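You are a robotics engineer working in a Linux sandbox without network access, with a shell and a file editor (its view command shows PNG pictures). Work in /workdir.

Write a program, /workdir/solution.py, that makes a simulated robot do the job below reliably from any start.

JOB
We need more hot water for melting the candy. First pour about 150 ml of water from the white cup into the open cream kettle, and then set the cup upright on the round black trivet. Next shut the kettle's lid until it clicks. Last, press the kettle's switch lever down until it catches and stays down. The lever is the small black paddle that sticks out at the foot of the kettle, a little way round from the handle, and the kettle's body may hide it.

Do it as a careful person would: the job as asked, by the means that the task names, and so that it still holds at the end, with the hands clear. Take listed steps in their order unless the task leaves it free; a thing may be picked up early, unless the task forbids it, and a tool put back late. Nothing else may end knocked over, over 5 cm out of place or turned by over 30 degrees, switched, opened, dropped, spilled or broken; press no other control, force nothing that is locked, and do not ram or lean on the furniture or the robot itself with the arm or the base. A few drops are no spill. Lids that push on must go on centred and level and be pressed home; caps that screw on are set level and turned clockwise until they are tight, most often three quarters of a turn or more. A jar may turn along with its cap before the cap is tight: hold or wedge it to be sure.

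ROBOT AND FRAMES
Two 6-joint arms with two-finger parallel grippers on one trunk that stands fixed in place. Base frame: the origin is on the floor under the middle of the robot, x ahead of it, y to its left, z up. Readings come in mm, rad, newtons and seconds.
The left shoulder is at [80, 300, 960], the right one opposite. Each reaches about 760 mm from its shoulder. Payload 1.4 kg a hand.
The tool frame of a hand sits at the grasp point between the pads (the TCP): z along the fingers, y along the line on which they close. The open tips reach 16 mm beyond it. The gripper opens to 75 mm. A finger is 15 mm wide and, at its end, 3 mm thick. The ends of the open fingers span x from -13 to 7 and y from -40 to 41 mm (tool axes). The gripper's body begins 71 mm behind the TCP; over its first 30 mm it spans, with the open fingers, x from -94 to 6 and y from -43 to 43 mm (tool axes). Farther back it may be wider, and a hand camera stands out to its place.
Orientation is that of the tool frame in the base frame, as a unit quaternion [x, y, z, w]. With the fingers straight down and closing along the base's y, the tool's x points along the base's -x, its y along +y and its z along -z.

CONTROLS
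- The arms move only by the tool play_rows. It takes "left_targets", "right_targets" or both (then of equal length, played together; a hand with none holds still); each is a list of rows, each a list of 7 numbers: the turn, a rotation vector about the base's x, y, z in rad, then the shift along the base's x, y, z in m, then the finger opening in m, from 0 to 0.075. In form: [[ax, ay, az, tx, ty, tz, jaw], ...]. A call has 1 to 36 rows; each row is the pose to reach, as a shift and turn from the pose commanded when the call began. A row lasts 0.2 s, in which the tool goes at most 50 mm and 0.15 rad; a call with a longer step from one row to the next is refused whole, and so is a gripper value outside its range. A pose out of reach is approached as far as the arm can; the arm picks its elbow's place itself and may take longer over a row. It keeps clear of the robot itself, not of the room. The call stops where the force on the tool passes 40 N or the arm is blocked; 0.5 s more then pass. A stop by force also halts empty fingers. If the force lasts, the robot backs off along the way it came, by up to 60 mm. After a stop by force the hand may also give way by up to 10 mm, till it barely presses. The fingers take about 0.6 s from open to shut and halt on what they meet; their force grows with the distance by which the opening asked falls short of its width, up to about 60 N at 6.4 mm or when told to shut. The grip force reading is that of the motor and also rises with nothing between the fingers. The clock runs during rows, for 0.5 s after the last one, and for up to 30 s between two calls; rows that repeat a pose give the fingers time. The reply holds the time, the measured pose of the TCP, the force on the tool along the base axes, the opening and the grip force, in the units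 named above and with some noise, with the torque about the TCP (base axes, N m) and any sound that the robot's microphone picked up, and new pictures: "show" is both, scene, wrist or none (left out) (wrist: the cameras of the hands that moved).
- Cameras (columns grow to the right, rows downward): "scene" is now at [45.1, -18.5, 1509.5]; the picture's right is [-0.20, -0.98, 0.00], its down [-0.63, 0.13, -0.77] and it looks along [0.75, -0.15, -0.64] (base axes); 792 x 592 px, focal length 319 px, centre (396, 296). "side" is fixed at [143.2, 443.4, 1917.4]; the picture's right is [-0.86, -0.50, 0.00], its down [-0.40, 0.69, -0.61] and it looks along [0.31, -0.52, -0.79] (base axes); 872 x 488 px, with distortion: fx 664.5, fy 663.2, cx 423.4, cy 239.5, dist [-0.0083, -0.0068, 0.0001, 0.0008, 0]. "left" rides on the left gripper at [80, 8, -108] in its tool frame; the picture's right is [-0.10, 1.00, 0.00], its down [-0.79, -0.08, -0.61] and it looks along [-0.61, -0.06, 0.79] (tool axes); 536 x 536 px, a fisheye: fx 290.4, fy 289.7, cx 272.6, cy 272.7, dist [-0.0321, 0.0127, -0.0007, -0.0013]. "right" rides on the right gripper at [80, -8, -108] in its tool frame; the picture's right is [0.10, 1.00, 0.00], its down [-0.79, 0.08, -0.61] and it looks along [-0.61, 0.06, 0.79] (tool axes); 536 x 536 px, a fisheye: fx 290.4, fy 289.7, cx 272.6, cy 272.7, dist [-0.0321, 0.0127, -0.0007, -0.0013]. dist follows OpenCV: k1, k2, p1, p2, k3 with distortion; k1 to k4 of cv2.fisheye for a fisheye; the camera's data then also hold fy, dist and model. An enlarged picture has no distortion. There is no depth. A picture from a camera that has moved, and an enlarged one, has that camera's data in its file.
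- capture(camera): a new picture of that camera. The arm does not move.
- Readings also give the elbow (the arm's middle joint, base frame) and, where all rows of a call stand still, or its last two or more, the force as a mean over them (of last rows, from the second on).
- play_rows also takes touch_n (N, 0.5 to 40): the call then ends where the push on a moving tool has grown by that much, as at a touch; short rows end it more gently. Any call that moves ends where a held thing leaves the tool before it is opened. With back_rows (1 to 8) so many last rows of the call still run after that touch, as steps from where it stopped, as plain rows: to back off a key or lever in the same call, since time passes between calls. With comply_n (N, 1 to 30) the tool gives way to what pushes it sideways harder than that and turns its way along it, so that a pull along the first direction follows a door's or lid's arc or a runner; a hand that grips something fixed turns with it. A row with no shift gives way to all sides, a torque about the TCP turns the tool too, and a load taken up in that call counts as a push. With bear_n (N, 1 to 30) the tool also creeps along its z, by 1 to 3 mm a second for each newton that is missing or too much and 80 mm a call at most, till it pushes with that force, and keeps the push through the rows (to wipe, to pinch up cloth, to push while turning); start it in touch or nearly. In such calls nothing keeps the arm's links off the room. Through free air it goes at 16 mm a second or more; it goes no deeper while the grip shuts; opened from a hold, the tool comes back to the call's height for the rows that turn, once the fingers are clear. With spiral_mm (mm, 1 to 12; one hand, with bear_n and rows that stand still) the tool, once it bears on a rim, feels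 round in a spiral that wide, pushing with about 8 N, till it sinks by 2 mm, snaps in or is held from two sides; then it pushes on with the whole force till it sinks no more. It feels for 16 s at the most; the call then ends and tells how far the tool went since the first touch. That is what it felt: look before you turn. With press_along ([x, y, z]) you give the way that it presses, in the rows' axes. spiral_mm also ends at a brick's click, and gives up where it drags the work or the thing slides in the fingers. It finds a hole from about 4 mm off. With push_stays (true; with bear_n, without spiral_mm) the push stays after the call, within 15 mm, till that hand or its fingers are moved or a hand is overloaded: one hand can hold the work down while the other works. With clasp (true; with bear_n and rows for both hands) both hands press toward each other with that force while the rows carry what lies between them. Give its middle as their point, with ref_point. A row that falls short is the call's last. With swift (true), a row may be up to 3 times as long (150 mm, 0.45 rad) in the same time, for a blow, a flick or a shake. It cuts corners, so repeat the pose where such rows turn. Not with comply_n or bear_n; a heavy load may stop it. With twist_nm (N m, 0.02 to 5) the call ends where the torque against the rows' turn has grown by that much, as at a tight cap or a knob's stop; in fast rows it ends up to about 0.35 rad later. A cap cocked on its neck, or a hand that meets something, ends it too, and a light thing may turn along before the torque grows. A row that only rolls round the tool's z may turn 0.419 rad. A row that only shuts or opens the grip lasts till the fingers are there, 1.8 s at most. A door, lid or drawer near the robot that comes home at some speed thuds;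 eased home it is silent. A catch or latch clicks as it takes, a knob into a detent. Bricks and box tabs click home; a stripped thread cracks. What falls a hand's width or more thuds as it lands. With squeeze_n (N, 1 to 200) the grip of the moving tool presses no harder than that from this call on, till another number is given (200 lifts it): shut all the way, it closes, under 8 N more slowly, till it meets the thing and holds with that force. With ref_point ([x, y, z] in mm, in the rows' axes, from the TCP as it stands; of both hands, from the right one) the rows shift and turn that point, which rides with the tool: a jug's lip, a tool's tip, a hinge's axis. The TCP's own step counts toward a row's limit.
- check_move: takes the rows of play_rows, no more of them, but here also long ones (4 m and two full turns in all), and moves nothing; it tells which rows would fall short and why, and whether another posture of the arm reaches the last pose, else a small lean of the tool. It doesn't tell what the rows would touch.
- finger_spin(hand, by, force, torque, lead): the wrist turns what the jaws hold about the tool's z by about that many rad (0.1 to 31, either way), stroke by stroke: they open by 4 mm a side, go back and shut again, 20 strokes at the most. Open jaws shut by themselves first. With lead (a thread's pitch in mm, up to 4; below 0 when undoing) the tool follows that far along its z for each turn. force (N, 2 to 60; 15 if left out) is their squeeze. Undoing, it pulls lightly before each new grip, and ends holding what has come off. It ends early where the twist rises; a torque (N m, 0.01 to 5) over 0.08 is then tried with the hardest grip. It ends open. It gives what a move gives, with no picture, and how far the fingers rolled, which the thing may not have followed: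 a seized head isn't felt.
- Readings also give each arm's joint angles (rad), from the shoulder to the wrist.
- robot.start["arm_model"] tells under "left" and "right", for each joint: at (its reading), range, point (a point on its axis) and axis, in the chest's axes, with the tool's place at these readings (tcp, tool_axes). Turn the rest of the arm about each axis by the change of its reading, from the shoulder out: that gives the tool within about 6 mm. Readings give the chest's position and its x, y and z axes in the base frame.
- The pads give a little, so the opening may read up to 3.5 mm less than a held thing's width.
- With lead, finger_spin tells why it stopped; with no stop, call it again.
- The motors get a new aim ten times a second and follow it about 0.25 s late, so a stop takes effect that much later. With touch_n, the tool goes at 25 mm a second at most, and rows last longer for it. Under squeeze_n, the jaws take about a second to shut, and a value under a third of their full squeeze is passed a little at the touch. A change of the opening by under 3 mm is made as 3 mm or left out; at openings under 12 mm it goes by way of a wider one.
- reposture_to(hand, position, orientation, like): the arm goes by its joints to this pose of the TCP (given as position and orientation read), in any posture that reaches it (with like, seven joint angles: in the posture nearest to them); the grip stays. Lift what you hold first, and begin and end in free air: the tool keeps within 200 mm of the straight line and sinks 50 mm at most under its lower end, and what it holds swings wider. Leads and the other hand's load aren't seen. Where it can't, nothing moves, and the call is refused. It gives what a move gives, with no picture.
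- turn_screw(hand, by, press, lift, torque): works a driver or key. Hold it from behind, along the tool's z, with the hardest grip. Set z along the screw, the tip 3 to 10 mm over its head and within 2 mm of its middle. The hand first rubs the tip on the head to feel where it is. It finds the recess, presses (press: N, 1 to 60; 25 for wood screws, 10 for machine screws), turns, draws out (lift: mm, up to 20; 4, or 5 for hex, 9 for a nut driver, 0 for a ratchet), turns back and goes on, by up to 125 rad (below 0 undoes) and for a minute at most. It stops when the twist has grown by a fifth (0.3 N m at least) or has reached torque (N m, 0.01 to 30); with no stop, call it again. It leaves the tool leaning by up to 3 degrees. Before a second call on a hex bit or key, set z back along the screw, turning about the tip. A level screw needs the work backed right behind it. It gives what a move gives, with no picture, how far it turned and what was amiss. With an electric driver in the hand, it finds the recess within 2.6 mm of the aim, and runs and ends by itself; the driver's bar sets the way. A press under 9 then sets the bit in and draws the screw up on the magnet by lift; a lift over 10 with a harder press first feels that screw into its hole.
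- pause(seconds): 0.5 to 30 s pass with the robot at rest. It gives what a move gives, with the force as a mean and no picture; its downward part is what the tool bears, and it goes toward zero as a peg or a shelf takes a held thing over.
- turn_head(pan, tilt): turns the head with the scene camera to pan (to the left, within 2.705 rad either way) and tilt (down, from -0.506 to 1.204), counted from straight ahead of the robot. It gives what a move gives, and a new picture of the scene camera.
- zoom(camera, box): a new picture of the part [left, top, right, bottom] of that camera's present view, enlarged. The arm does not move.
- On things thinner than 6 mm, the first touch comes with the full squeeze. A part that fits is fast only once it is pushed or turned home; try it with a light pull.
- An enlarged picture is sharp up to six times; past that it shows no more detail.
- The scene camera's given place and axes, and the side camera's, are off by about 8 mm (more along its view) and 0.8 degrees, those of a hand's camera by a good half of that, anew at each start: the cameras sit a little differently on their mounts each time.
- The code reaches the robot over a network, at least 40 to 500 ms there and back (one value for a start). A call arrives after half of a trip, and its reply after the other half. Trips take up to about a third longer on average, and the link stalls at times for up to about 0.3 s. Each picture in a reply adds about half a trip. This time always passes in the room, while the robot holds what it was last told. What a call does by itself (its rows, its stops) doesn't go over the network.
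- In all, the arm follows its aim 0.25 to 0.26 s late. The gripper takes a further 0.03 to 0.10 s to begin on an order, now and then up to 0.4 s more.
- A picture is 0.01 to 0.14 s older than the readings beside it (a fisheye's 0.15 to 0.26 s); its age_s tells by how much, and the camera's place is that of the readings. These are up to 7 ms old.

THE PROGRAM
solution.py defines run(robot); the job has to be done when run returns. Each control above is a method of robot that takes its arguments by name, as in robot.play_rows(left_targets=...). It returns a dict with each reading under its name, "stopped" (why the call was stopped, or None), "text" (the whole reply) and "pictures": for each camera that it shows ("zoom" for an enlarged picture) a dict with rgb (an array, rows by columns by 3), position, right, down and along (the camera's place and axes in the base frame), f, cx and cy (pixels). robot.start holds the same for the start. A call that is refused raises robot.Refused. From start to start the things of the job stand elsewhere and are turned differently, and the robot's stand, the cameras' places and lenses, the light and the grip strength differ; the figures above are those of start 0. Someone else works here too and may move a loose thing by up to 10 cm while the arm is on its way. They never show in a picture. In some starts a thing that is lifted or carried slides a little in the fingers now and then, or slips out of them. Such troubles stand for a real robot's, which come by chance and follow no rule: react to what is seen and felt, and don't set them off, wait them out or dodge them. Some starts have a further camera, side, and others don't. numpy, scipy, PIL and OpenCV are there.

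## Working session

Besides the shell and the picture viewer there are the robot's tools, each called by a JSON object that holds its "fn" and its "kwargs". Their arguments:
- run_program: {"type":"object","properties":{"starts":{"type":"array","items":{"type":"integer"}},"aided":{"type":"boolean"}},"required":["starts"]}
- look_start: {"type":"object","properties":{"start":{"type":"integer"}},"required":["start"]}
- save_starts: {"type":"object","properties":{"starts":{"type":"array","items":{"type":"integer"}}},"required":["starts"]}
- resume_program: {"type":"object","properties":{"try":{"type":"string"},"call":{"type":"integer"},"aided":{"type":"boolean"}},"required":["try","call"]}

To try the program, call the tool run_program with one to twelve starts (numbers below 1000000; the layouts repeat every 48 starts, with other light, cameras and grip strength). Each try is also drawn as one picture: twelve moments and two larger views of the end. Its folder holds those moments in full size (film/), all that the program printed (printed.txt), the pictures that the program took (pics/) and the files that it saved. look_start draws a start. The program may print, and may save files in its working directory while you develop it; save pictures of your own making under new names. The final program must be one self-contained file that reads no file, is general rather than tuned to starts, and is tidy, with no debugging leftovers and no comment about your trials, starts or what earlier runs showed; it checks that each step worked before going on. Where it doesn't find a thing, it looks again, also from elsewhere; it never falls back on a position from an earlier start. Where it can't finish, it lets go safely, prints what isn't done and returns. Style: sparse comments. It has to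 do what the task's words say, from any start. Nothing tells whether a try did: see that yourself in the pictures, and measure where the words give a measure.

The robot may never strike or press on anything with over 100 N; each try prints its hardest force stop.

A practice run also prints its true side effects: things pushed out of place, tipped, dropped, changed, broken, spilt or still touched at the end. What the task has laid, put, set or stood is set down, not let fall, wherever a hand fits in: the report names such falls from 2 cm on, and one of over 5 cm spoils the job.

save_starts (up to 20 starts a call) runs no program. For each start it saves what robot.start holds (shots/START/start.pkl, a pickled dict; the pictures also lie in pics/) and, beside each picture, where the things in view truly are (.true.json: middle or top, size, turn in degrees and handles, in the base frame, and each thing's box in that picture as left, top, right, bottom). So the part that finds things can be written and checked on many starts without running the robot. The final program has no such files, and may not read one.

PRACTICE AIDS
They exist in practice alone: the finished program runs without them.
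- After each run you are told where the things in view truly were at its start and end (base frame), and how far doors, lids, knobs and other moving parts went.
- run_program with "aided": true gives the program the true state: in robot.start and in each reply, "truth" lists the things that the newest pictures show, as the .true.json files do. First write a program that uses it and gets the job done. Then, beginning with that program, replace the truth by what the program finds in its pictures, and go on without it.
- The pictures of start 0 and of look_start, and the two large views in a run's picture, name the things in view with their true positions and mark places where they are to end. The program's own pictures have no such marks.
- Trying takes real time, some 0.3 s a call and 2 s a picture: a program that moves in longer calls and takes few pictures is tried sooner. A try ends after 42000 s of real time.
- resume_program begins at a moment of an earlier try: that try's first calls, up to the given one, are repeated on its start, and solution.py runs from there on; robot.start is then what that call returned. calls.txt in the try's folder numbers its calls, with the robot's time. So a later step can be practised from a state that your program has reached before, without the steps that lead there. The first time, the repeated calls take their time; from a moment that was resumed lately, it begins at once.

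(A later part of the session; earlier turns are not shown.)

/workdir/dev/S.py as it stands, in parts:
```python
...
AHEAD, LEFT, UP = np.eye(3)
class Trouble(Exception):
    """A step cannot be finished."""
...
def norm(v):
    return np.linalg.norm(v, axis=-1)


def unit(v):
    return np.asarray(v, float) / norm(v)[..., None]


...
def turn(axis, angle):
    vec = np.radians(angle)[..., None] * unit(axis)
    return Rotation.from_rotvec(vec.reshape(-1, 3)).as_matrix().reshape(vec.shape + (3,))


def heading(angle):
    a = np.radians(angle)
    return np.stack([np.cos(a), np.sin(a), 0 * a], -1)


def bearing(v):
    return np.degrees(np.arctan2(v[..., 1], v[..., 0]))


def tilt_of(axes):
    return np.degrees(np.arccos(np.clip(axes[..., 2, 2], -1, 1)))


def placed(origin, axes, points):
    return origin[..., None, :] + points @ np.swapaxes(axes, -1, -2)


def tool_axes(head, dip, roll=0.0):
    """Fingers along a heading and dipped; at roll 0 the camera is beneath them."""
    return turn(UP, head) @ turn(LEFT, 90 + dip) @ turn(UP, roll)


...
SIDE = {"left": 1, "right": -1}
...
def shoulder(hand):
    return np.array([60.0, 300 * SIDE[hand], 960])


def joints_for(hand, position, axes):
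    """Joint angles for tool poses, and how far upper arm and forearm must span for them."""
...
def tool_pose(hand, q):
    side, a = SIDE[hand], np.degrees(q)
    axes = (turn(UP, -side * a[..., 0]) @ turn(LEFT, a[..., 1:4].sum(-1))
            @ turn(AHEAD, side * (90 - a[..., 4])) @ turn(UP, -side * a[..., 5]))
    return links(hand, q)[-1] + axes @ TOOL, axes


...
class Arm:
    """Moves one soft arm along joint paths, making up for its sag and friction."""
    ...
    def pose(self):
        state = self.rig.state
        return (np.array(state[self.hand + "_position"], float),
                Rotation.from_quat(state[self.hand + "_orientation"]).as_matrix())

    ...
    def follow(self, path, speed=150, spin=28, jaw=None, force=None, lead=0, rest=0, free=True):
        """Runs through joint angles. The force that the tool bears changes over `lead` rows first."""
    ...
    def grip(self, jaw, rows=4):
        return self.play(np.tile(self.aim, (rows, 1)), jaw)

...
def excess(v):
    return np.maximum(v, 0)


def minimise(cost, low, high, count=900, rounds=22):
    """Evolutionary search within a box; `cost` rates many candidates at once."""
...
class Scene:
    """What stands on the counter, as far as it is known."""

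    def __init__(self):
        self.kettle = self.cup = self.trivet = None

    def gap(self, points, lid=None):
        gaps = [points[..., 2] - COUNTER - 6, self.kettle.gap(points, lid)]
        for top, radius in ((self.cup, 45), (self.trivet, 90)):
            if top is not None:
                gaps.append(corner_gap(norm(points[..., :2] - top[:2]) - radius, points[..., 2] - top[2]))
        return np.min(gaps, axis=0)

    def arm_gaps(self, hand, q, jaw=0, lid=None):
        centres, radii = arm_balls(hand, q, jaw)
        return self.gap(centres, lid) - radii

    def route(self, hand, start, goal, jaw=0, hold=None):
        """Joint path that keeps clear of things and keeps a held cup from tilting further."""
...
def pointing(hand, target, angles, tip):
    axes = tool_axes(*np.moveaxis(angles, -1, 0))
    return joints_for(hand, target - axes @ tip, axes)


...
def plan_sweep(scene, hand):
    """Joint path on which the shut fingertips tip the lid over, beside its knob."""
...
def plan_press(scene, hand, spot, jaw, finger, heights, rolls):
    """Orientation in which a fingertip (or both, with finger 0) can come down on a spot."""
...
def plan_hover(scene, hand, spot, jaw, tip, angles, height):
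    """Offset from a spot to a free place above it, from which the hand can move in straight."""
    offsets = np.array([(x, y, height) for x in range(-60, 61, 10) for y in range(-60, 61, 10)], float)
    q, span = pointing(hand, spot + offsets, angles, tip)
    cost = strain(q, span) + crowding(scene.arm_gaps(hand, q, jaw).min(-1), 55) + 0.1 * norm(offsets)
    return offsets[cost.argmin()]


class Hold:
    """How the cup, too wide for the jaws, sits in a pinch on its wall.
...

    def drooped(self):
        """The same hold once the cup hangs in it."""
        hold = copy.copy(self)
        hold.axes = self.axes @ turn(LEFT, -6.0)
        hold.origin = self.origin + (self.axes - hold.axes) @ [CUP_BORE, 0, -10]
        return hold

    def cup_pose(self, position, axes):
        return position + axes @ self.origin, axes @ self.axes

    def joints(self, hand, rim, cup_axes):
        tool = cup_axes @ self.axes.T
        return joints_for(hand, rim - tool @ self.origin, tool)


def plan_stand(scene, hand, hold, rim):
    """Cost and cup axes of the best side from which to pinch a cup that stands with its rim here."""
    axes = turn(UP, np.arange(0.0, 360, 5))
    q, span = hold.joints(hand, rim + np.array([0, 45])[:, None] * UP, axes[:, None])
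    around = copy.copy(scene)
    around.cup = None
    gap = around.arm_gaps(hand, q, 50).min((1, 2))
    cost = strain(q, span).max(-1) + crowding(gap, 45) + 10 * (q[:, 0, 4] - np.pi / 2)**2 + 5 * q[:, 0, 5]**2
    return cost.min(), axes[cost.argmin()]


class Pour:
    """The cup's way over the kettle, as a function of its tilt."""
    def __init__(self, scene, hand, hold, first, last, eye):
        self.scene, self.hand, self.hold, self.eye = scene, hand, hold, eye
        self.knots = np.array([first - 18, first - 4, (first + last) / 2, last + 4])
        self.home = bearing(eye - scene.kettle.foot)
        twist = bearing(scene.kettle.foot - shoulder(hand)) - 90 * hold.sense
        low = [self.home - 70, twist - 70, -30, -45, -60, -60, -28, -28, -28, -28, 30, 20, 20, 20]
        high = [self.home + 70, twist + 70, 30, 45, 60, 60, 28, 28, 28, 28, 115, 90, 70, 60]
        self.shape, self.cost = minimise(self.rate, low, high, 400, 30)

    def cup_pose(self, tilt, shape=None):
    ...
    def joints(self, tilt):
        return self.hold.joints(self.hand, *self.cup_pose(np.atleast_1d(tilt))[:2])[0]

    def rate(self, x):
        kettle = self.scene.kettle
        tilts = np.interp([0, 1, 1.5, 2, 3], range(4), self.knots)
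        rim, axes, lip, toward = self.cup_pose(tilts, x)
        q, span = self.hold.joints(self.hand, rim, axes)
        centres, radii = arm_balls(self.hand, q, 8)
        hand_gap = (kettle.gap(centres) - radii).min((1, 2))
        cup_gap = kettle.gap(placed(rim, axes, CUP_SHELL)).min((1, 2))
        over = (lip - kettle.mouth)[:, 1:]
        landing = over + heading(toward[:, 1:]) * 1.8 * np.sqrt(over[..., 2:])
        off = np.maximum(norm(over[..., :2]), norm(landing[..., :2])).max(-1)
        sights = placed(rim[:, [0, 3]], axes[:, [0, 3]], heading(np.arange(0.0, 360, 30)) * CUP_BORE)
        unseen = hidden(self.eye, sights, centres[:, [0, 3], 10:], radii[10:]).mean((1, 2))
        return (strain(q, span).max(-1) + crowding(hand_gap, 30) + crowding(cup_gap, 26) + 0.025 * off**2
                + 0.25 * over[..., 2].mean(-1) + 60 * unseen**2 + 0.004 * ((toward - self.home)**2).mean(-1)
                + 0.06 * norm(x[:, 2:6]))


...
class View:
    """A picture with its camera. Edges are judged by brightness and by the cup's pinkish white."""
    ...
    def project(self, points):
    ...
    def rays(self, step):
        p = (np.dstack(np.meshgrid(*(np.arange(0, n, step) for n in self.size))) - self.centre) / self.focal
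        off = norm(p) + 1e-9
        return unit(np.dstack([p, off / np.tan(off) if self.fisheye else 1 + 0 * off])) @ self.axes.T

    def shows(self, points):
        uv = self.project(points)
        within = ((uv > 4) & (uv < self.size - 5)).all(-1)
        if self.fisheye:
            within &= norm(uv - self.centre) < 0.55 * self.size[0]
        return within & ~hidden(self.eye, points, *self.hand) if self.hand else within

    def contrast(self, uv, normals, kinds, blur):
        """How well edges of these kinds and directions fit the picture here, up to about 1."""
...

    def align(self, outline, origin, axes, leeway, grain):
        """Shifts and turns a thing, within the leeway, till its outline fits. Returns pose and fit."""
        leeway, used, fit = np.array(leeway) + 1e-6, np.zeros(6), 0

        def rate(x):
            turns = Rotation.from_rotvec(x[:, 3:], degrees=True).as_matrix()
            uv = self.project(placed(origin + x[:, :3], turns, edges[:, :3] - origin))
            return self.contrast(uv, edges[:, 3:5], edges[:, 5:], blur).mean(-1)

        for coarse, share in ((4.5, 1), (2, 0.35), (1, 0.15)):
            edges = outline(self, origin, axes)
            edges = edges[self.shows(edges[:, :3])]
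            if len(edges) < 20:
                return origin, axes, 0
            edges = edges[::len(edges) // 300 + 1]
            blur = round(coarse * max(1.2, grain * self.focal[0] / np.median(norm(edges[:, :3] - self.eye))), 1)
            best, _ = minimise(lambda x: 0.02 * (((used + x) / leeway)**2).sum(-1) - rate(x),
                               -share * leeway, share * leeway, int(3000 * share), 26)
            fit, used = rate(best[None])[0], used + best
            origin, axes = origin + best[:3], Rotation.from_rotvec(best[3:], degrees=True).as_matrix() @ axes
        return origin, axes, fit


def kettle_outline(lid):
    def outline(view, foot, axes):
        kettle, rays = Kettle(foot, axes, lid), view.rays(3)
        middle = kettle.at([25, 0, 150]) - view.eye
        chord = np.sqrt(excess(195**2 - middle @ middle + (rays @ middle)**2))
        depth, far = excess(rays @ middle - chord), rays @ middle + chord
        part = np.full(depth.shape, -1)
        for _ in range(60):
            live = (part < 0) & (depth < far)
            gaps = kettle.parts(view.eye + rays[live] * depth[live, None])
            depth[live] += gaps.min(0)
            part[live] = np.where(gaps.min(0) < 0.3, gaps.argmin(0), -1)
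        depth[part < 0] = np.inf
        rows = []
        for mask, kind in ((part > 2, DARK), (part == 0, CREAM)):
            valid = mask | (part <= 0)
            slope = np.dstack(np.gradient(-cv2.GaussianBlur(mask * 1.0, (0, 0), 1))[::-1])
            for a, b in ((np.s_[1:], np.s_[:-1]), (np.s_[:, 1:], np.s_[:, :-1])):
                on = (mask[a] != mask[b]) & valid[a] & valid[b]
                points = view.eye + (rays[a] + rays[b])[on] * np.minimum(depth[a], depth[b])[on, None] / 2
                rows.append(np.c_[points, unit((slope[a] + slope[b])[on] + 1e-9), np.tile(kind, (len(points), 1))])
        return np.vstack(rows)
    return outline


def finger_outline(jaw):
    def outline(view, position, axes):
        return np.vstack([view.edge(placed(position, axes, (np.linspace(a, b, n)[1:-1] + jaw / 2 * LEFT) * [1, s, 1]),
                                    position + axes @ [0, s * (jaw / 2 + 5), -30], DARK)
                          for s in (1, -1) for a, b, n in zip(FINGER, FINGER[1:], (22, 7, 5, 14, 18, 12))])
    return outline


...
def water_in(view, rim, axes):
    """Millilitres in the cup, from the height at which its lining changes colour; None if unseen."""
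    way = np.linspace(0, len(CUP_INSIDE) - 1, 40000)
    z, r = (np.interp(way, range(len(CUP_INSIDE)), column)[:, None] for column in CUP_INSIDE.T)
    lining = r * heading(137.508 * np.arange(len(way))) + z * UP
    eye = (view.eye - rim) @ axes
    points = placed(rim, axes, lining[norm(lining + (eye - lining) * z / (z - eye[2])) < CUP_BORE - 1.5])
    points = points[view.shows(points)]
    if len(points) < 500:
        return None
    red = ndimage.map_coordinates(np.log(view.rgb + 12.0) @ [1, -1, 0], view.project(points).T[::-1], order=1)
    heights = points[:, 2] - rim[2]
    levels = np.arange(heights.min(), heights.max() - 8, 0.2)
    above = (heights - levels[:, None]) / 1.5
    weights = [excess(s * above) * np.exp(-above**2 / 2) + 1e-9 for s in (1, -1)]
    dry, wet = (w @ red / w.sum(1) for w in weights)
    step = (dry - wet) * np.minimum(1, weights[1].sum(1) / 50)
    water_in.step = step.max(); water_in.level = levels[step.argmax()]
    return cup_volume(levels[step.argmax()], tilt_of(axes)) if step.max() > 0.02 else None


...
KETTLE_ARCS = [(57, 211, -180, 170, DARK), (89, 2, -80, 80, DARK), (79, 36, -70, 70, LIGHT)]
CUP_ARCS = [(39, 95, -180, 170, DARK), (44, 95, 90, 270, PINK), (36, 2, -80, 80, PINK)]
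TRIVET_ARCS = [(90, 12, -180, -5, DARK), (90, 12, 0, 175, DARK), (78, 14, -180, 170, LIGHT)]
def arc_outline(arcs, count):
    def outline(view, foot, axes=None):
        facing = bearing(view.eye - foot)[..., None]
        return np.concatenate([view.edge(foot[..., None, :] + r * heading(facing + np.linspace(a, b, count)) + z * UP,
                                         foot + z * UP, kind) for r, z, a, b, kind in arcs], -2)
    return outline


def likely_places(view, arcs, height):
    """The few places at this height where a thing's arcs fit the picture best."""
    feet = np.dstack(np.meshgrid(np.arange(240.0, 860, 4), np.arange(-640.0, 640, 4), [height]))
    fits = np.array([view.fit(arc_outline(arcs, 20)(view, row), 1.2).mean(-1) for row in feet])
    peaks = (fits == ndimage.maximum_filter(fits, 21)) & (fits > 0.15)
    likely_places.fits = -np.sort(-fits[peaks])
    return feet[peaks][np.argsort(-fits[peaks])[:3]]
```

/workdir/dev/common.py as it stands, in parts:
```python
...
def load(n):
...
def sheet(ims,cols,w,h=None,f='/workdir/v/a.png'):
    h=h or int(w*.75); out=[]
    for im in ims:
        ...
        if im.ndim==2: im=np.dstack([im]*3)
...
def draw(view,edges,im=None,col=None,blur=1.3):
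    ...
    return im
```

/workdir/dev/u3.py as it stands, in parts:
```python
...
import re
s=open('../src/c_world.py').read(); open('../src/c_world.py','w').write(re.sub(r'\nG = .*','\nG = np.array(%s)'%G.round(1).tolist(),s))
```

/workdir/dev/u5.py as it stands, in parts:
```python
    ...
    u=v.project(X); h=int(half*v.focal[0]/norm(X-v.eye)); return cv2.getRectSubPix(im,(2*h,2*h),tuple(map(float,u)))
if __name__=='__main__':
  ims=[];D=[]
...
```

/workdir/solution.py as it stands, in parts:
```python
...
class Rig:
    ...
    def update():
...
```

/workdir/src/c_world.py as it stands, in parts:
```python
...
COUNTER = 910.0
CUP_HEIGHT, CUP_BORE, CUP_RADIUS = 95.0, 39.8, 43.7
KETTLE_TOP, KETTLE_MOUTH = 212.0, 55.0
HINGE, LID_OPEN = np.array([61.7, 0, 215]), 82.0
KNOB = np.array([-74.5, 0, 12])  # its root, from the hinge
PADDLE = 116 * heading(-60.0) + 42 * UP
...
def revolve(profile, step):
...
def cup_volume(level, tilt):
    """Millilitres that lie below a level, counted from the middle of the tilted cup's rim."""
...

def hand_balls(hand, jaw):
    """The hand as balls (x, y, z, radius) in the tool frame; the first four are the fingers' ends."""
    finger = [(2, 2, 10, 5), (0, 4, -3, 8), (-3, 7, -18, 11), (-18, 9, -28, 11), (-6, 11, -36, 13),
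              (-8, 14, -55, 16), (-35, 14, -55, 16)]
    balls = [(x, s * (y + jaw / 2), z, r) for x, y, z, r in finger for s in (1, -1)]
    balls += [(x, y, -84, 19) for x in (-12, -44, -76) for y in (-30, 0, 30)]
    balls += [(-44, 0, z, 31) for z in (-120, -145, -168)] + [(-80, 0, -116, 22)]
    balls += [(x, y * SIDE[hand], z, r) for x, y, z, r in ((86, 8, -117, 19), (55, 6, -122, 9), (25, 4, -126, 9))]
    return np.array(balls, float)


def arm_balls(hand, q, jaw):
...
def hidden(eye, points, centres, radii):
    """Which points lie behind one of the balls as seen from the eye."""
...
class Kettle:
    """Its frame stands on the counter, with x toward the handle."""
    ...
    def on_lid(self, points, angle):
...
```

View /workdir/v/a.png

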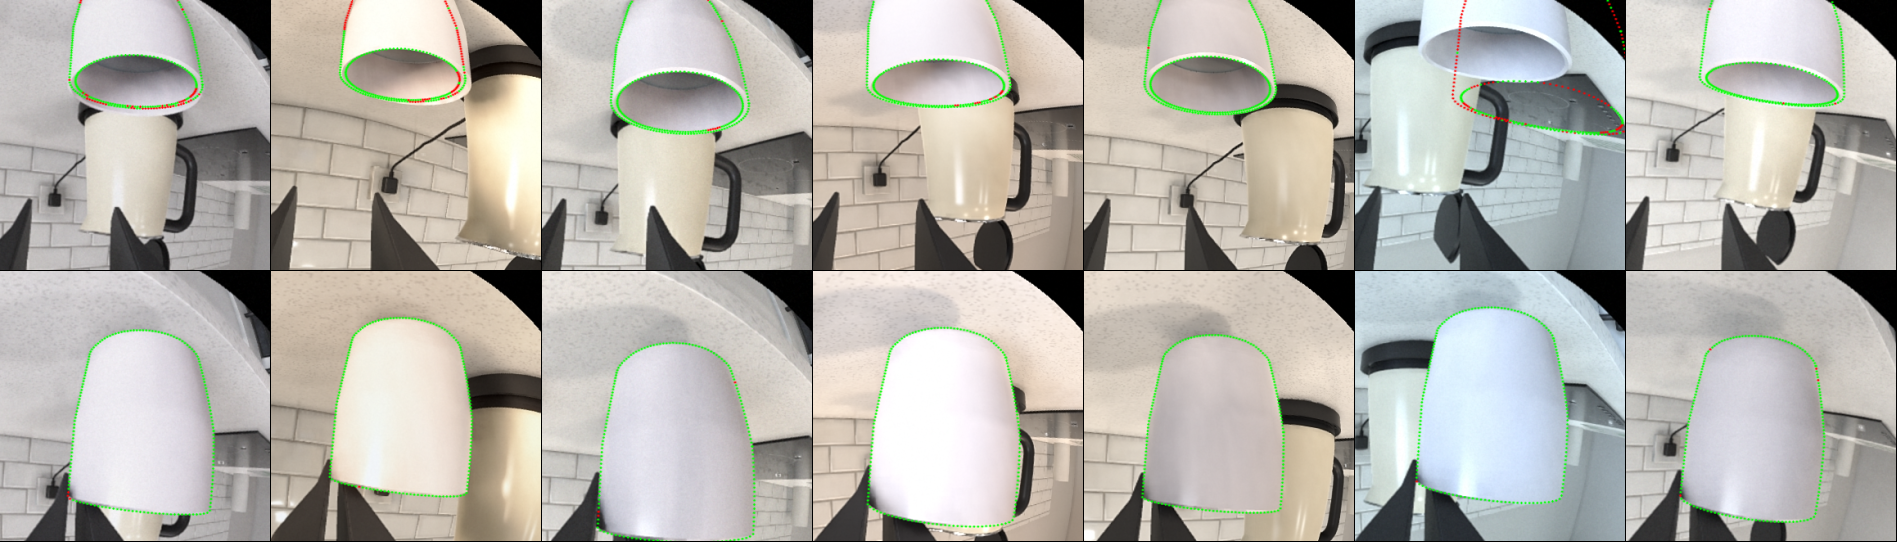

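```bash
cd /workdir; python3 - <<'E'
s=open('src/e_see.py').read()
i=s.index("    def align("); j=s.index("def kettle_outline")
s=s[:i]+'''    def align(self, outline, origin, axes, leeway, grain):
        """Shifts and turns a thing, within the leeway, till its outline fits. Returns pose and fit."""
        leeway, used, fit = np.array(leeway) + 1e-6, np.zeros(6), 0

        def rate(x):
            turns = Rotation.from_rotvec(x[:, 3:], degrees=True).as_matrix()
            uv = self.project(placed(middle + x[:, :3], turns, edges[:, :3] - middle))
            return self.contrast(uv, edges[:, 3:5], edges[:, 5:], blur).mean(-1)

        for coarse, share, count in ((4.5, 1, 120), (2.5, 0.5, 160), (1.5, 0.3, 240), (1, 0.12, 400)):
            edges = outline(self, origin, axes)
            edges = edges[self.shows(edges[:, :3])]
            if len(edges) < 40:
                return origin, axes, 0
            edges = edges[np.linspace(0, len(edges) - 1, min(count, len(edges))).astype(int)]
            middle = edges[:, :3].mean(0)
            blur = round(coarse * max(1.2, grain * self.focal[0] / norm(middle - self.eye)), 1)
            best, _ = minimise(lambda x: 0.02 * (((used + x) / leeway)**2).sum(-1) - rate(x),
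                               -share * leeway, share * leeway, int(8000 * share), 30)
            fit, used = rate(best[None])[0], used + best
            turned = Rotation.from_rotvec(best[3:], degrees=True).as_matrix()
            origin, axes = middle + best[:3] + turned @ (origin - middle), turned @ axes
        return origin, axes, fit


'''+s[j:]
s=s.replace("def kettle_outline(lid):","def kettle_outline(lid, step=3):").replace("view.rays(3)","view.rays(step)")
s=s.replace("    water_in.step = step.max(); water_in.level = levels[step.argmax()]\n","").replace("    likely_places.fits = -np.sort(-fits[peaks])\n","")
s=s.replace("""    if len(points) < 500:
        return None""","""    if len(points) < 500 or np.ptp(points[:, 2]) < 12:
        return None""")
open('src/e_see.py','w').write(s)

s=open('src/c_world.py').read()
s=s.replace('''def hand_balls''','''def spilling_tilt(volume):
    """The tilt at which the cup just keeps this much; water stands 2 mm proud of the lip."""
    tilts = np.arange(90.0, 0, -1)
    return np.interp(volume, [cup_volume(2 - CUP_BORE * np.sin(np.radians(t)), t) for t in tilts], tilts)


def cup_weight(volume):
    return -(2.75 + 0.0098 * volume) * UP


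def hand_balls''').replace("KETTLE_TOP, KETTLE_MOUTH = 212.0, 55.0","KETTLE_TOP, TRIVET_TOP = 212.0, 18.0").replace("HINGE, LID_OPEN = np.array([61.7, 0, 215]), 82.0","HINGE, LID_OPEN, LID_AJAR = np.array([61.7, 0, 215]), 82.0, 3.0")
open('src/c_world.py','w').write(s)

s=open('src/d_plan.py').read()
s=s.replace('''    def drooped(self):
        """The same hold once the cup hangs in it."""
        hold = copy.copy(self)
        hold.axes = self.axes @ turn(LEFT, -6.0)
        hold.origin = self.origin + (self.axes - hold.axes) @ [CUP_BORE, 0, -10]
        return hold
''','''    def drooped(self):
        """The same hold once the cup hangs in it."""
        hold = copy.copy(self)
        hold.axes = self.axes @ turn(LEFT, -3.0)
        hold.origin = self.origin + (self.axes - hold.axes) @ [CUP_BORE, 0, -10]
        return hold

    def as_seen(self, tool, rim, cup_axes):
        hold = copy.copy(self)
        hold.origin, axis = (rim - tool[0]) @ tool[1], cup_axes[:, 2] @ tool[1]
        hold.axes = Rotation.align_vectors([axis], [self.axes[:, 2]])[0].as_matrix() @ self.axes
        return hold
''')
s=s.replace("self.knots = np.array([first - 18, first - 4, (first + last) / 2, last + 4])","self.knots = np.array([min(first - 14, 33), first - 2, (first + last) / 2 + 2, last + 6])")
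s=s.replace('''        sights = placed(rim[:, [0, 3]], axes[:, [0, 3]], heading(np.arange(0.0, 360, 30)) * CUP_BORE)
        unseen = hidden(self.eye, sights, centres[:, [0, 3], 10:], radii[10:]).mean((1, 2))
''','''        sights = placed(rim[:, 0], axes[:, 0], revolve([(0, CUP_BORE)], 15))
        unseen = hidden(self.eye, sights, centres[:, 0, 10:], radii[10:]).mean(-1)
''').replace("60 * unseen**2","80 * unseen**2")
s=s.replace('''    def __init__(self):
        self.kettle = self.cup = self.trivet = None
''','''    def __init__(self, kettle=None, cup=None, trivet=None):
        self.kettle, self.cup, self.trivet = kettle, cup, trivet
''').replace("gaps = [points[..., 2] - COUNTER - 6, self.kettle.gap(points, lid)]","gaps = [points[..., 2] - COUNTER - 6] + ([self.kettle.gap(points, lid)] if self.kettle else [])")
s=s.replace('''    around = copy.copy(scene)
    around.cup = None
    gap = around.arm_gaps(hand, q, 50).min((1, 2))''','''    gap = Scene(scene.kettle, None, scene.trivet).arm_gaps(hand, q, 50).min((1, 2))''')
open('src/d_plan.py','w').write(s)
E
cat > src/f_rig.py <<'E'


# ---------------------------------------------------------------- the robot

class Rig:
    """The robot's latest readings, its arms and its cameras."""

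    def __init__(self, robot):
        self.robot, self.state, self.clicks = robot, dict(robot.start), 0
        self.overview = robot.start["pictures"]["scene"]
        self.gaze = tuple(robot.start["head pan, tilt"])
        self.shifts = {camera: np.zeros(3) for camera in ("scene", *SIDE)}
        self.arms = {hand: Arm(self, hand) for hand in SIDE}

    def call(self, name, **arguments):
        reply = getattr(self.robot, name)(**arguments)
        self.state.update(reply)
        self.overview = (reply.get("pictures") or {}).get("scene", self.overview)
        self.clicks += any("heard" in line and "click" in line for line in reply["text"].splitlines())
        return reply

    @property
    def eye(self):
        return self.overview["position"] + self.shifts["scene"]

    def scene_view(self, picture):
        balls = [arm_balls(arm.hand, arm.q, arm.opening) for arm in self.arms.values()]
        view = View(picture, [np.concatenate(part) for part in zip(*balls)])
        view.eye += self.shifts["scene"]
        return view

    def looks(self):
        """Views of the counter: as the head stands, then to both sides, then ahead again."""
        self.call("capture", camera="scene")
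        yield self.scene_view(self.overview)
        for aside in (-0.5, 0.5, 0):
            self.call("turn_head", pan=self.gaze[0] + aside, tilt=self.gaze[1])
            yield self.scene_view(self.overview)

    def close_up(self, point, reach):
        view = self.scene_view(self.overview)
        half = view.size * np.clip(reach * view.focal[1] / ((point - view.eye) @ view.axes[:, 2]) / view.size[1],
                                   1 / 12, 1 / 2)
        middle = np.clip(view.project(point), half, view.size - half)
        box = np.r_[middle - half, middle + half].astype(int).tolist()
        return self.scene_view(self.call("zoom", camera="scene", box=box)["pictures"]["zoom"])

    def wrist_view(self, arm):
        """A hand's view, with its camera's place corrected by where the open fingers show."""
        view = View(self.call("capture", camera=arm.hand)["pictures"][arm.hand])
        position, axes = arm.pose
        if arm.opening > 40:
            seen, _, fit = view.align(finger_outline(arm.opening), position, axes, [11, 11, 11, 0, 0, 0], 0.5)
            if fit > 0.62:
                self.shifts[arm.hand] = (position - seen) @ axes
        view.eye += axes @ self.shifts[arm.hand]
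        balls = hand_balls(arm.hand, arm.opening)[:-3]
        view.hand = placed(position, axes, balls[:, :3]), balls[:, 3]
        return view
E
cat > src/g_job.py <<'E'


# ---------------------------------------------------------------- the job

WANTED = 150.0  # ml
REST = np.array([-0.75, -0.3, 1.75, 1.15, np.pi / 2, 0])
GOOD_FIT = 0.4


class Job:
    def __init__(self, robot):
        self.rig, self.scene = Rig(robot), Scene()
        self.carrier = self.hold = self.cup_home = None
        self.water = self.before = None
        self.poured = 0.0

    # ---- finding things

    def search(self, name, arcs, last, check):
        found = None if last is None else check(last)
        if found is not None:
            return found
        for view in self.rig.looks():
            for foot in likely_places(view, arcs, COUNTER):
                found = check(foot)
                if found is not None:
                    return found
        raise Trouble(f"the {name} is not to be seen")

    def find_kettle(self):
        known = self.scene.kettle

        def check(foot):
            def score(axes, lid, step):
                edges = kettle_outline(lid, step)(view, foot, axes)
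                edges = edges[view.shows(edges[:, :3])]
                return view.fit(edges, step).mean() if len(edges) else 0

            view = self.rig.close_up(foot + 150 * UP, 200)
            lid = known.lid if known else LID_OPEN
            turns = [known.axes] if known and foot is known.foot else turn(UP, np.arange(0.0, 360, 12))
            axes = max(turns, key=lambda a: score(a, lid, 9))
            foot, axes, fit = view.align(kettle_outline(lid), foot, axes, [25, 25, 25, 0, 0, 10], 1.2)
            if fit > GOOD_FIT - 0.03:
                return Kettle(foot, axes, max((LID_AJAR, 45.0, LID_OPEN), key=lambda a: score(axes, a, 3)))

        kettle = self.search("kettle", KETTLE_ARCS, known and known.foot, check)
        if not known:
            # The kettle stands on the counter, which tells how far the camera is off along its view.
            self.rig.shifts["scene"] = (kettle.foot[2] - COUNTER) * (0.7 * heading(bearing(kettle.foot)) - UP)
            kettle = Kettle(kettle.foot + self.rig.shifts["scene"], kettle.axes, kettle.lid)
        elif norm(kettle.at(PADDLE) - known.at(PADDLE)) < 15:
            kettle = Kettle(known.foot, known.axes, kettle.lid)
        self.scene.kettle = kettle
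        return kettle

    def find_trivet(self):
        def check(foot):
            view = self.rig.close_up(foot, 130)
            foot, _, fit = view.align(arc_outline(TRIVET_ARCS, 80), foot, np.eye(3), [20, 20, 0, 0, 0, 0], 1.5)
            return foot + TRIVET_TOP * UP if fit > GOOD_FIT else None

        last = self.scene.trivet
        self.scene.trivet = self.search("trivet", TRIVET_ARCS, None if last is None else last - TRIVET_TOP * UP, check)
        return self.scene.trivet

    def find_cup(self):
        def check(foot):
            view = self.rig.close_up(foot + 55 * UP, 85)
            rim, axes, fit = view.align(cup_outline, foot + CUP_HEIGHT * UP, np.eye(3), [25, 25, 22, 0, 0, 0], 0.5)
            if fit > GOOD_FIT:
                self.water = water_in(view, rim, axes) or min(self.water or 0, 90)
                return rim

        last = self.scene.cup
        self.scene.cup = self.search("cup", CUP_ARCS, None if last is None else last - CUP_HEIGHT * UP, check)
        return self.scene.cup

    def kettle_from(self, arm, kettle):
        """The kettle where this arm's own readings have it."""
        view = self.rig.wrist_view(arm)
        foot, axes, fit = view.align(kettle_outline(kettle.lid), kettle.foot, kettle.axes, [32, 32, 32, 7, 7, 7], 1.2)
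        if fit < GOOD_FIT:
            raise Trouble("the kettle is not where it was seen")
        return Kettle(foot, axes, kettle.lid)

    def see_held_cup(self, from_wrist=False):
        """Corrects the hold by a picture, and returns the water that shows."""
        rim, axes = self.hold.cup_pose(*self.carrier.pose)
        view = self.rig.wrist_view(self.carrier) if from_wrist else self.rig.close_up(rim - 35 * axes[:, 2], 100)
        rim, axes, fit = view.align(cup_outline, rim, axes, [30, 30, 30, 13, 13, 13], 0.5)
        if fit < GOOD_FIT:
            raise Trouble("the cup does not show in the hand")
        self.hold = self.hold.as_seen(self.carrier.pose, rim, axes)
        return None if from_wrist else water_in(view, rim, axes)

    # ---- moving

    def move(self, arm, path, **how):
        if not arm.follow(path, **how):
            raise Trouble(self.rig.state["stopped"] or f"the {arm.hand} arm fell short")
        if arm is self.carrier and arm.opening < 1.5:
            raise Trouble("the cup has slipped out")

    def travel(self, arm, goal, jaw=None):
        if arm is self.carrier:
            self.move(arm, self.scene.route(arm.hand, arm.q, goal, arm.opening, self.hold), speed=100, spin=16, rest=2)
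        else:
            self.move(arm, self.scene.route(arm.hand, arm.q, goal, max(jaw or 0, arm.opening)), jaw=jaw, rest=1)

    def withdraw(self):
        """Takes every empty hand out of the way."""
        if self.carrier and self.carrier.opening < 1.5:
            self.carrier = self.hold = self.before = None
        for arm in self.rig.arms.values():
            if arm is self.carrier or abs(arm.q - REST).max() < 0.1:
                continue
            if arm.force.any():
                arm.follow([arm.q], force=0 * UP, lead=4, free=False)
                arm.grip(max(arm.opening, 50))
            position = arm.pose[0]
            if not self.scene.kettle and position[2] < COUNTER + 40:
                self.move(arm, [joints_for(arm.hand, position + [-35, 0, 115], tool_axes(0.0, 70.0))[0]])
            self.travel(arm, REST)

    def press(self, arm, forces, lean=0.0):
        """Bears down harder and harder till something clicks, and eases off again."""
        q, start, clicks = arm.q, arm.pose[0], self.rig.clicks
        ahead = heading(bearing(start - shoulder(arm.hand)))
        for force in forces:
            moved = arm.follow([q], force=force * UP - lean * excess(force - 8) * ahead, lead=3, free=False)
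            if not moved or self.rig.clicks > clicks or norm(arm.pose[0] - start) > 30:
                break
        arm.follow([q], force=UP, lead=5, free=False)
        return self.rig.clicks > clicks

    # ---- the cup

    def plan_pour(self, hand, hold):
        left = excess(self.water + self.poured - WANTED)
        return Pour(self.scene, hand, hold, spilling_tilt(self.water), spilling_tilt(left), self.rig.eye)

    def choose_hold(self, pouring):
        stands = self.scene.cup, self.scene.trivet + CUP_HEIGHT * UP
        options = []
        for hand in sorted(SIDE, key=lambda h: norm(shoulder(h) - stands[1])):
            for slant in (35.0, 30.0, 25.0, 20.0):
                hold = Hold(slant, -SIDE[hand])
                cost = sum(excess(plan_stand(self.scene, hand, hold, rim)[0] - 25) for rim in stands)
                if pouring:
                    cost += self.plan_pour(hand, hold.drooped()).cost
                if cost < 70:
                    return hand, hold
                options.append((cost - slant, hand, hold))
        cost, hand, hold = min(options, key=lambda option: option[0])
        if cost > 220:
            raise Trouble("neither arm reaches cup, kettle and trivet")
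        return hand, hold

    def pick_cup(self, pouring):
        self.find_trivet()
        rim = self.find_cup()
        if pouring and self.water + self.poured < 0.85 * WANTED:
            raise Trouble("there is too little water in the cup")
        hand, hold = self.choose_hold(pouring)
        arm, axes = self.rig.arms[hand], plan_stand(self.scene, hand, hold, rim)[1]

        def above(height):
            return hold.joints(hand, rim + height * axes[:, 2], axes)[0]

        self.travel(arm, above(85), jaw=50)
        for height in (58, 40):
            self.move(arm, [above(height)], speed=60, rest=1)
            rim, axes, fit = self.rig.wrist_view(arm).align(cup_outline, rim, axes, [32, 32, 32, 6, 6, 0], 0.6)
            if fit < GOOD_FIT:
                raise Trouble("the cup is not where it was seen")
        self.move(arm, [above(30), above(-2)], speed=40)
        arm.grip(0, 6)
        if arm.opening < 5:
            arm.grip(50)
            self.move(arm, [above(60)], speed=60)
            raise Trouble("the fingers missed the cup's wall")
        self.carrier, self.hold, self.cup_home, self.scene.cup = arm, hold, self.scene.cup, None
        arm.force_at = hold.origin - 55 * hold.axes[:, 2]
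        self.move(arm, [above(35)], force=cup_weight(self.water), lead=4, speed=50)
        self.see_held_cup(from_wrist=True)

    def set_cup_down(self, place):
        """Stands the cup with its rim at place(), which is asked again once the cup is over it."""
        arm, rim = self.carrier, place()

        def above(height):
            return self.hold.joints(arm.hand, rim + height * UP, axes)[0]

        self.see_held_cup(from_wrist=True)
        for _ in range(3):
            axes = plan_stand(self.scene, arm.hand, self.hold, rim)[1]
            self.travel(arm, above(50))
            aimed, rim = rim, place()
            if norm(rim - aimed) < 20:
                break
        self.see_held_cup()
        self.move(arm, [above(35), above(22)], speed=50, spin=15, rest=1)
        self.see_held_cup()
        self.carrier, self.scene.cup = None, rim
        arm.follow([above(12), above(-4)], speed=25, free=False)
        arm.follow([above(-4)], force=0 * UP, lead=5, free=False)
        arm.grip(14)
        arm.grip(40, 3)
        position, tool = arm.pose
        self.move(arm, [joints_for(arm.hand, position + 55 * UP, tool)[0]], speed=60)

    # ---- the steps

    def pour(self):
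        if not self.carrier:
            self.find_kettle()
            self.pick_cup(pouring=True)
        arm, plan = self.carrier, self.plan_pour(self.carrier.hand, self.hold)
        lag, tilt = 3.5, None  # the cup tilts less than the hand, as it gives in the pinch
        for _ in range(9):
            self.travel(arm, plan.joints(plan.knots[0])[0])
            aimed, water = self.hold, self.see_held_cup()
            plan.hold = self.hold
            if water is None:
                self.move(arm, plan.joints(plan.knots[0] + 8), speed=60, spin=16, rest=3)
                water = self.see_held_cup()
            if water is None:
                raise Trouble("the water in the cup does not show")
            if self.before is not None:
                self.poured += self.before - water
                if tilt:
                    lag = min(tilt - spilling_tilt(water) - 1, lag + 5) if self.before - water > 4 else lag + 2
            self.water, self.before = water, None
            if self.poured > WANTED - 10:
                print(f"Poured about {self.poured:.0f} ml.")
                return
            stood = self.scene.kettle.foot
            if self.find_kettle().foot is not stood or plan.rate(plan.shape[None])[0] > plan.cost + 40:
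                plan = self.plan_pour(arm.hand, self.hold)
            elif norm(self.hold.origin - aimed.origin) < 12:
                left = excess(water + self.poured - WANTED)
                tilt, self.before = spilling_tilt(left) + lag, water
                path = plan.joints(np.linspace(plan.knots[0], tilt, 12))
                self.move(arm, path, speed=60, spin=16, force=cup_weight(left), rest=8)
                self.move(arm, path[-2::-1], speed=60, spin=18)
        raise Trouble("the water does not run as it should")

    def stand_cup(self):
        if not self.carrier and norm((self.find_cup() - self.find_trivet())[:2]) > 45:
            self.pick_cup(pouring=False)
        if self.carrier:
            self.set_cup_down(lambda: self.find_trivet() + CUP_HEIGHT * UP)
            self.withdraw()
        if norm((self.find_cup() - self.scene.trivet)[:2]) > 45:
            raise Trouble("the cup is off the middle of the trivet")

    def shut_lid(self):
        clicks = self.rig.clicks
        if self.find_kettle().lid > LID_AJAR:
            _, hand, path = min((plan_sweep(self.scene, hand) for hand in SIDE), key=lambda plan: plan[0])
            self.travel(self.rig.arms[hand], path[0], jaw=0)
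            self.move(self.rig.arms[hand], path, speed=50, free=False)
            self.scene.kettle.lid = LID_AJAR
            self.withdraw()
            if self.find_kettle().lid > LID_AJAR:
                raise Trouble("the lid did not come down")
            if self.rig.clicks > clicks:
                return
        kettle = self.scene.kettle
        knob = kettle.on_lid(KNOB, LID_AJAR)
        _, hand, jaw, tip, angles = min((plan_press(self.scene, hand, knob, 60.0, 0, [20, -5], 1) for hand in SIDE),
                                        key=lambda plan: plan[0])
        arm = self.rig.arms[hand]
        arm.force_at = tip = tip + [3, 0, -6]
        hover = plan_hover(self.scene, hand, knob, jaw, tip, angles, 55)

        def at(offset):
            return pointing(hand, kettle.on_lid(KNOB, LID_AJAR) + offset, angles, tip)[0]

        self.travel(arm, at(hover), jaw)
        kettle = self.kettle_from(arm, kettle)
        self.move(arm, [at(24 * UP)], speed=50, rest=1)
        kettle = self.kettle_from(arm, kettle)
        self.move(arm, [at(16 * UP), at(-2 * UP)], speed=35, free=False)
        self.move(arm, [at(-2 * UP)], force=2.5 * UP, lead=3, free=False)
        arm.grip(0, 5)
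        clicked = arm.opening > 8 and self.press(arm, (8, *range(12, 33, 2)), lean=0.25)
        arm.grip(jaw)
        self.move(arm, [at(24 * UP), at(hover)], force=0 * UP, speed=60)
        if not clicked:
            raise Trouble("the lid did not click")

    def switch_on(self):
        kettle = self.find_kettle()
        kettle.lid, paddle = 0.0, kettle.at(PADDLE)
        _, hand, jaw, tip, angles = min((plan_press(self.scene, hand, paddle, 75.0, -SIDE[hand], [35, 5, -8], 115)
                                         for hand in SIDE), key=lambda plan: plan[0])
        arm = self.rig.arms[hand]
        arm.force_at = tip
        hover = plan_hover(self.scene, hand, paddle, jaw, tip, angles, 70)

        def at(offset):
            return pointing(hand, kettle.at(PADDLE) + offset, angles, tip)[0]

        self.travel(arm, at(hover), jaw)
        kettle = self.kettle_from(arm, kettle)
        self.move(arm, [at(32 * UP + hover * [0.15, 0.15, 0])], speed=60, rest=1)
        kettle = self.kettle_from(arm, kettle)
        clicks = self.rig.clicks
        self.move(arm, [at(20 * UP), at(5 * UP)], speed=25, free=False)
        self.press(arm, (3, 6, *range(10, 31, 4)))
        self.move(arm, [at(32 * UP)], force=0 * UP, speed=40, rest=1)
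        lit = glows(self.rig.wrist_view(arm), kettle.at(PADDLE))
        self.move(arm, [at(hover)], speed=60)
        if not lit and self.rig.clicks == clicks:
            raise Trouble("the lever did not catch")

    def let_go(self):
        if self.carrier:
            self.set_cup_down(lambda: self.cup_home)
            self.withdraw()

    def attempt(self, step):
        for _ in range(5):
            try:
                self.withdraw()
                step()
                return True
            except (Trouble, self.rig.robot.Refused) as trouble:
                print(f"Setback: {trouble}")
        return False


def run(robot):
    job = Job(robot)
    steps = [(job.pour, "pouring the water"), (job.stand_cup, "standing the cup on the trivet"),
             (job.shut_lid, "shutting the lid"), (job.switch_on, "switching the kettle on")]
    while steps and job.attempt(steps[0][0]):
        steps.pop(0)
    undone = [name for _, name in steps] + ([] if job.attempt(job.let_go) else ["taking the hands clear"])
    print("Not done: " + ", ".join(undone) + "." if undone else "Done.")
E
cat >> src/e_see.py <<'E'


def glows(view, point):
    """Whether a blue lamp shines near this point."""
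    red, _, blue = view.rgb[view.rays(1) @ unit(point - view.eye) > 0.95].T.astype(int)
    return (blue - red > 70).sum() > 12
E
cat > src/z_debug.py <<'E'


import pickle, sys
np.set_printoptions(precision=0, suppress=True, linewidth=200)
LOG=[]; SHOTS=[]; BRIEF=[]; JOB=[]
def log(*a): LOG.append('%3d %s'%(getattr(JOB[0].rig,'n',0),' '.join(str(x) for x in a)))
def _wrap(cls,name,after):
    f=getattr(cls,name)
    def g(self,*a,**k):
        r=f(self,*a,**k); after(self,r,*a,**k); return r
    setattr(cls,name,g)
_wrap(Job,'__init__',lambda s,r,*a:JOB.append(s))
def _call(s,r,name,**k):
    s.n=getattr(s,'n',0)+1
    ex=[l for l in r['text'].split('\n') if 'heard' in l or 'out of reach' in l]
    if r.get('stopped') or ex: log('!!',r.get('stopped'),*ex)
    if r.get('stopped'): BRIEF.append('STOP@%d'%s.n)
_wrap(Rig,'call',_call)
def _align(v,r,outline,o,A,*a):
    fr=sys._getframe(2); who=fr.f_code.co_qualname.split('.')[1]
    log('align',who,'%.2f'%r[2],r[0],'d',r[0]-o,'tilt %.1f>%.1f'%(tilt_of(A),tilt_of(r[1])),'yaw %.0f'%bearing(r[1][:,0]),'open',[a.opening for a in JOB[0].rig.arms.values()])
    if who!='wrist_view':
        SHOTS.append(dict(who=who,n=JOB[0].rig.n,pic=dict(v.picture,rgb=cv2.imencode('.png',v.rgb)[1]),eye=v.eye.copy(),hand=v.hand,guess=(o,A),got=r,edges=outline(v,*r[:2]),args=a,pose={h:x.pose for h,x in JOB[0].rig.arms.items()}))
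        if r[2]<.45: BRIEF.append('low:%s=%.2f'%(who,r[2]))
_wrap(View,'align',_align)
def _seen(s,r,*a,**k):
    log('water',r); BRIEF.append('o%.1f'%s.carrier.opening+('/%dml'%r if r else ''))
_wrap(Job,'see_held_cup',_seen)
_wrap(Job,'choose_hold',lambda s,r,*a:BRIEF.append('%s%d %dml'%(r[0][0],r[1].slant,s.water)))
_wrap(Job,'plan_pour',lambda s,r,*a:log('pour plan',a[0],a[1].slant,'%.0f'%r.cost,r.shape))
def _follow(s,r,path,**k):
    who=sys._getframe(2).f_code.co_name
    if who=='move': who=sys._getframe(3).f_code.co_name
    log('  follow',s.hand,who,s.pose[0],'err',s.pose[0]-tool_pose(s.hand,np.array(path[-1]))[0],'F',s.force,np.array(s.rig.state[s.hand+'_ft_force']),'o',s.opening)
    if who=='press' and 'click' in s.rig.state['text']: BRIEF.append('%s:click%dN'%(s.hand[0],s.force[2]))
_wrap(Arm,'follow',_follow)
_glows=glows
def glows(*a):
    r=_glows(*a); BRIEF.append('lit' if r else 'UNLIT'); return r
_run=run
def run(robot):
    try: _run(robot)
    finally:
        print(*BRIEF,'t%d'%JOB[0].rig.state['clock']); open('log.txt','w').write('\n'.join(LOG)+'\n'); pickle.dump(SHOTS,open('fits.pkl','wb'))
E
cat > dev/mk.sh <<'E'
cd /workdir/src; cat a_geo.py b_arm.py c_world.py d_plan.py e_see.py f_rig.py g_job.py > ../dev/S.py; cat ../dev/S.py z_debug.py > ../solution.py
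E
cat > dev/fs.py <<'E'
# fs.py cols width run[:n,n|who] ...
import sys; from common import *; from S import *
def fits(run):
    out=pickle.load(open(glob.glob(f'/workdir/runs/{run}/fits.pkl')[0],'rb'))
    for s in out:
        s['v']=v=View(dict(s['pic'],rgb=cv2.imdecode(s['pic']['rgb'],1)),s['hand']); v.eye=s['eye']
    return out
if __name__=='__main__':
    ims=[]
    for a in sys.argv[3:]:
        run,_,sel=a.partition(':')
        for s in fits(run):
            if not sel or str(s['n']) in sel.split(',') or s['who'] in sel.split(','):
                e=s['edges']; e=e[s['v'].shows(e[:,:3])]; im=draw(s['v'],e) if len(e) else s['v'].rgb.copy(); cv2.putText(im,'%s %d %.2f'%(run[9:],s['n'],s['got'][2]),(6,30),0,1,(255,255,0),2); ims.append(im)
    sheet(ims,int(sys.argv[1]),int(sys.argv[2]))
E
sh dev/mk.sh; cd dev; python3 -V; python3 u10.py | tail -14
```

```text
Python 3.13.15
0 above [ 2.6 -4.6 -8.6] [1.5 2. ] 0.50 0
0 lift [ 6.2  5.2 -7.7] [-0.7  3.1] 0.55 1
1 above [ 7.3  0.4 -9.3] [1.7 2.1] 0.39 0
1 lift [ 7.   3.5 -8. ] [-0.6  2.8] 0.50 3
8 above [2.3 3.3 7. ] [-2.4 -0.5] 0.59 0
8 lift [-1.8 -0.5  8.5] [-2.2 -4.3] 0.59 3
13 above [ 8.4 -4.5  3.1] [-3.9  4.5] 0.53 0
13 lift [ 0.5 -0.5  4.2] [-1.3 -4.8] 0.49 5
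16 above [ 3.4 -3.1 -6.8] [0.7 1.8] 0.59 0
16 lift [ 7.2  4.3 -7.4] [-1.2  2.7] 0.57 0
27 above [-25.3   9.8  24.7] [ 4.3 -2.4] 0.34 0
27 lift [ 6.1  5.9 -3.4] [-2.1 -5. ] 0.65 5
29 above [2.9 4.6 2.7] [ 0.6 -0.7] 0.59 0
29 lift [4.1 3.6 2.8] [ 0.3 -7.3] 0.48 7
```

{"fn": "run_program", "kwargs": {"starts": [2]}}

```text
start 2: the program ran to its end; ended at 199 s after 70 calls; force stops 0; side effects: none; picture: runs/019_start2/film.png
truly, at the start (base frame, mm): white cup middle [529.0, -54.0, 958.0], turned -171.0 degrees; kettle middle [550.0, 180.0, 1024.0], turned 110.0 degrees; trivet middle [514.0, -225.0, 919.0], turned 12.0 degrees; kettle lid middle [542.0, 200.0, 1182.0], turned to 82.0 degrees (shut 0.0, open 82.0); kettle switch middle [633.0, 235.0, 948.0], turned to 0.0 degrees (shut 0.0, open 14.0); hob four zone key middle [422.0, 493.0, 916.0], slid to -0.0 (shut 0.0, open 2.0); oven temperature dial middle [315.0, 453.0, 816.0], turned to -0.0 degrees (shut 0.0, open 260.0); hob three zone key middle [422.0, 533.0, 916.0], slid to -0.0 (shut 0.0, open 2.0); kettle base middle [561.0, 150.0, 921.0], turned -71.0 degrees; hob two zone key middle [422.0, 573.0, 916.0], slid to -0.0 (shut 0.0, open 2.0); hob one zone key middle [422.0, 613.0, 916.0], slid to -0.0 (shut 0.0, open 2.0); hob plus key middle [422.0, 673.0, 916.0], slid to -0.0 (shut 0.0, open 2.0); hob minus key middle [422.0, 713.0, 916.0], slid to -0.0 (shut 0.0, open 2.0)
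truly, at the end (base frame, mm): white cup middle [523.0, -227.0, 976.0], turned 158.0 degrees; kettle middle [549.0, 180.0, 1024.0], turned 110.0 degrees; trivet middle [514.0, -225.0, 919.0], turned 12.0 degrees; kettle lid middle [559.0, 153.0, 1125.0], turned to -0.0 degrees (shut 0.0, open 82.0); kettle switch middle [631.0, 235.0, 939.0], turned to 14.0 degrees (shut 0.0, open 14.0); hob four zone key middle [422.0, 493.0, 916.0], slid to -0.0 (shut 0.0, open 2.0); hob three zone key middle [422.0, 533.0, 916.0], slid to -0.0 (shut 0.0, open 2.0); hob two zone key middle [422.0, 573.0, 916.0], slid to -0.0 (shut 0.0, open 2.0); hob one zone key middle [422.0, 613.0, 916.0], slid to -0.0 (shut 0.0, open 2.0); oven temperature dial middle [315.0, 453.0, 816.0], turned to -0.0 degrees (shut 0.0, open 260.0); hob plus key middle [422.0, 673.0, 916.0], slid to -0.0 (shut 0.0, open 2.0)
truly, parts that move: kettle lid turns from 0 (shut) to 82 (open) degrees: 82 at the start, -0 to 82 on the way, -0 at the end; kettle switch turns from 0 (shut) to 14 (open) degrees: 0 at the start, 0 to 14 on the way, 14 at the end; hob four zone key slides from 0 (shut) to 2 (open) mm: -0 at the start, -0 to -0 on the way, -0 at the end; oven temperature dial turns from 0 (shut) to 260 (open) degrees: -0 at the start, -0 to -0 on the way, -0 at the end; hob three zone key slides from 0 (shut) to 2 (open) mm: -0 at the start, -0 to -0 on the way, -0 at the end; hob two zone key slides from 0 (shut) to 2 (open) mm: -0 at the start, -0 to -0 on the way, -0 at the end; hob one zone key slides from 0 (shut) to 2 (open) mm: -0 at the start, -0 to -0 on the way, -0 at the end; hob plus key slides from 0 (shut) to 2 (open) mm: -0 at the start, -0 to -0 on the way, -0 at the end
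Poured about 156 ml.
Done.
low:find_trivet=0.43 r30 192ml o6.0 o6.0/200ml o6.0/45ml o6.0 low:find_trivet=0.42 o6.0 o6.0 l:click14N l:click6N UNLIT t198
```

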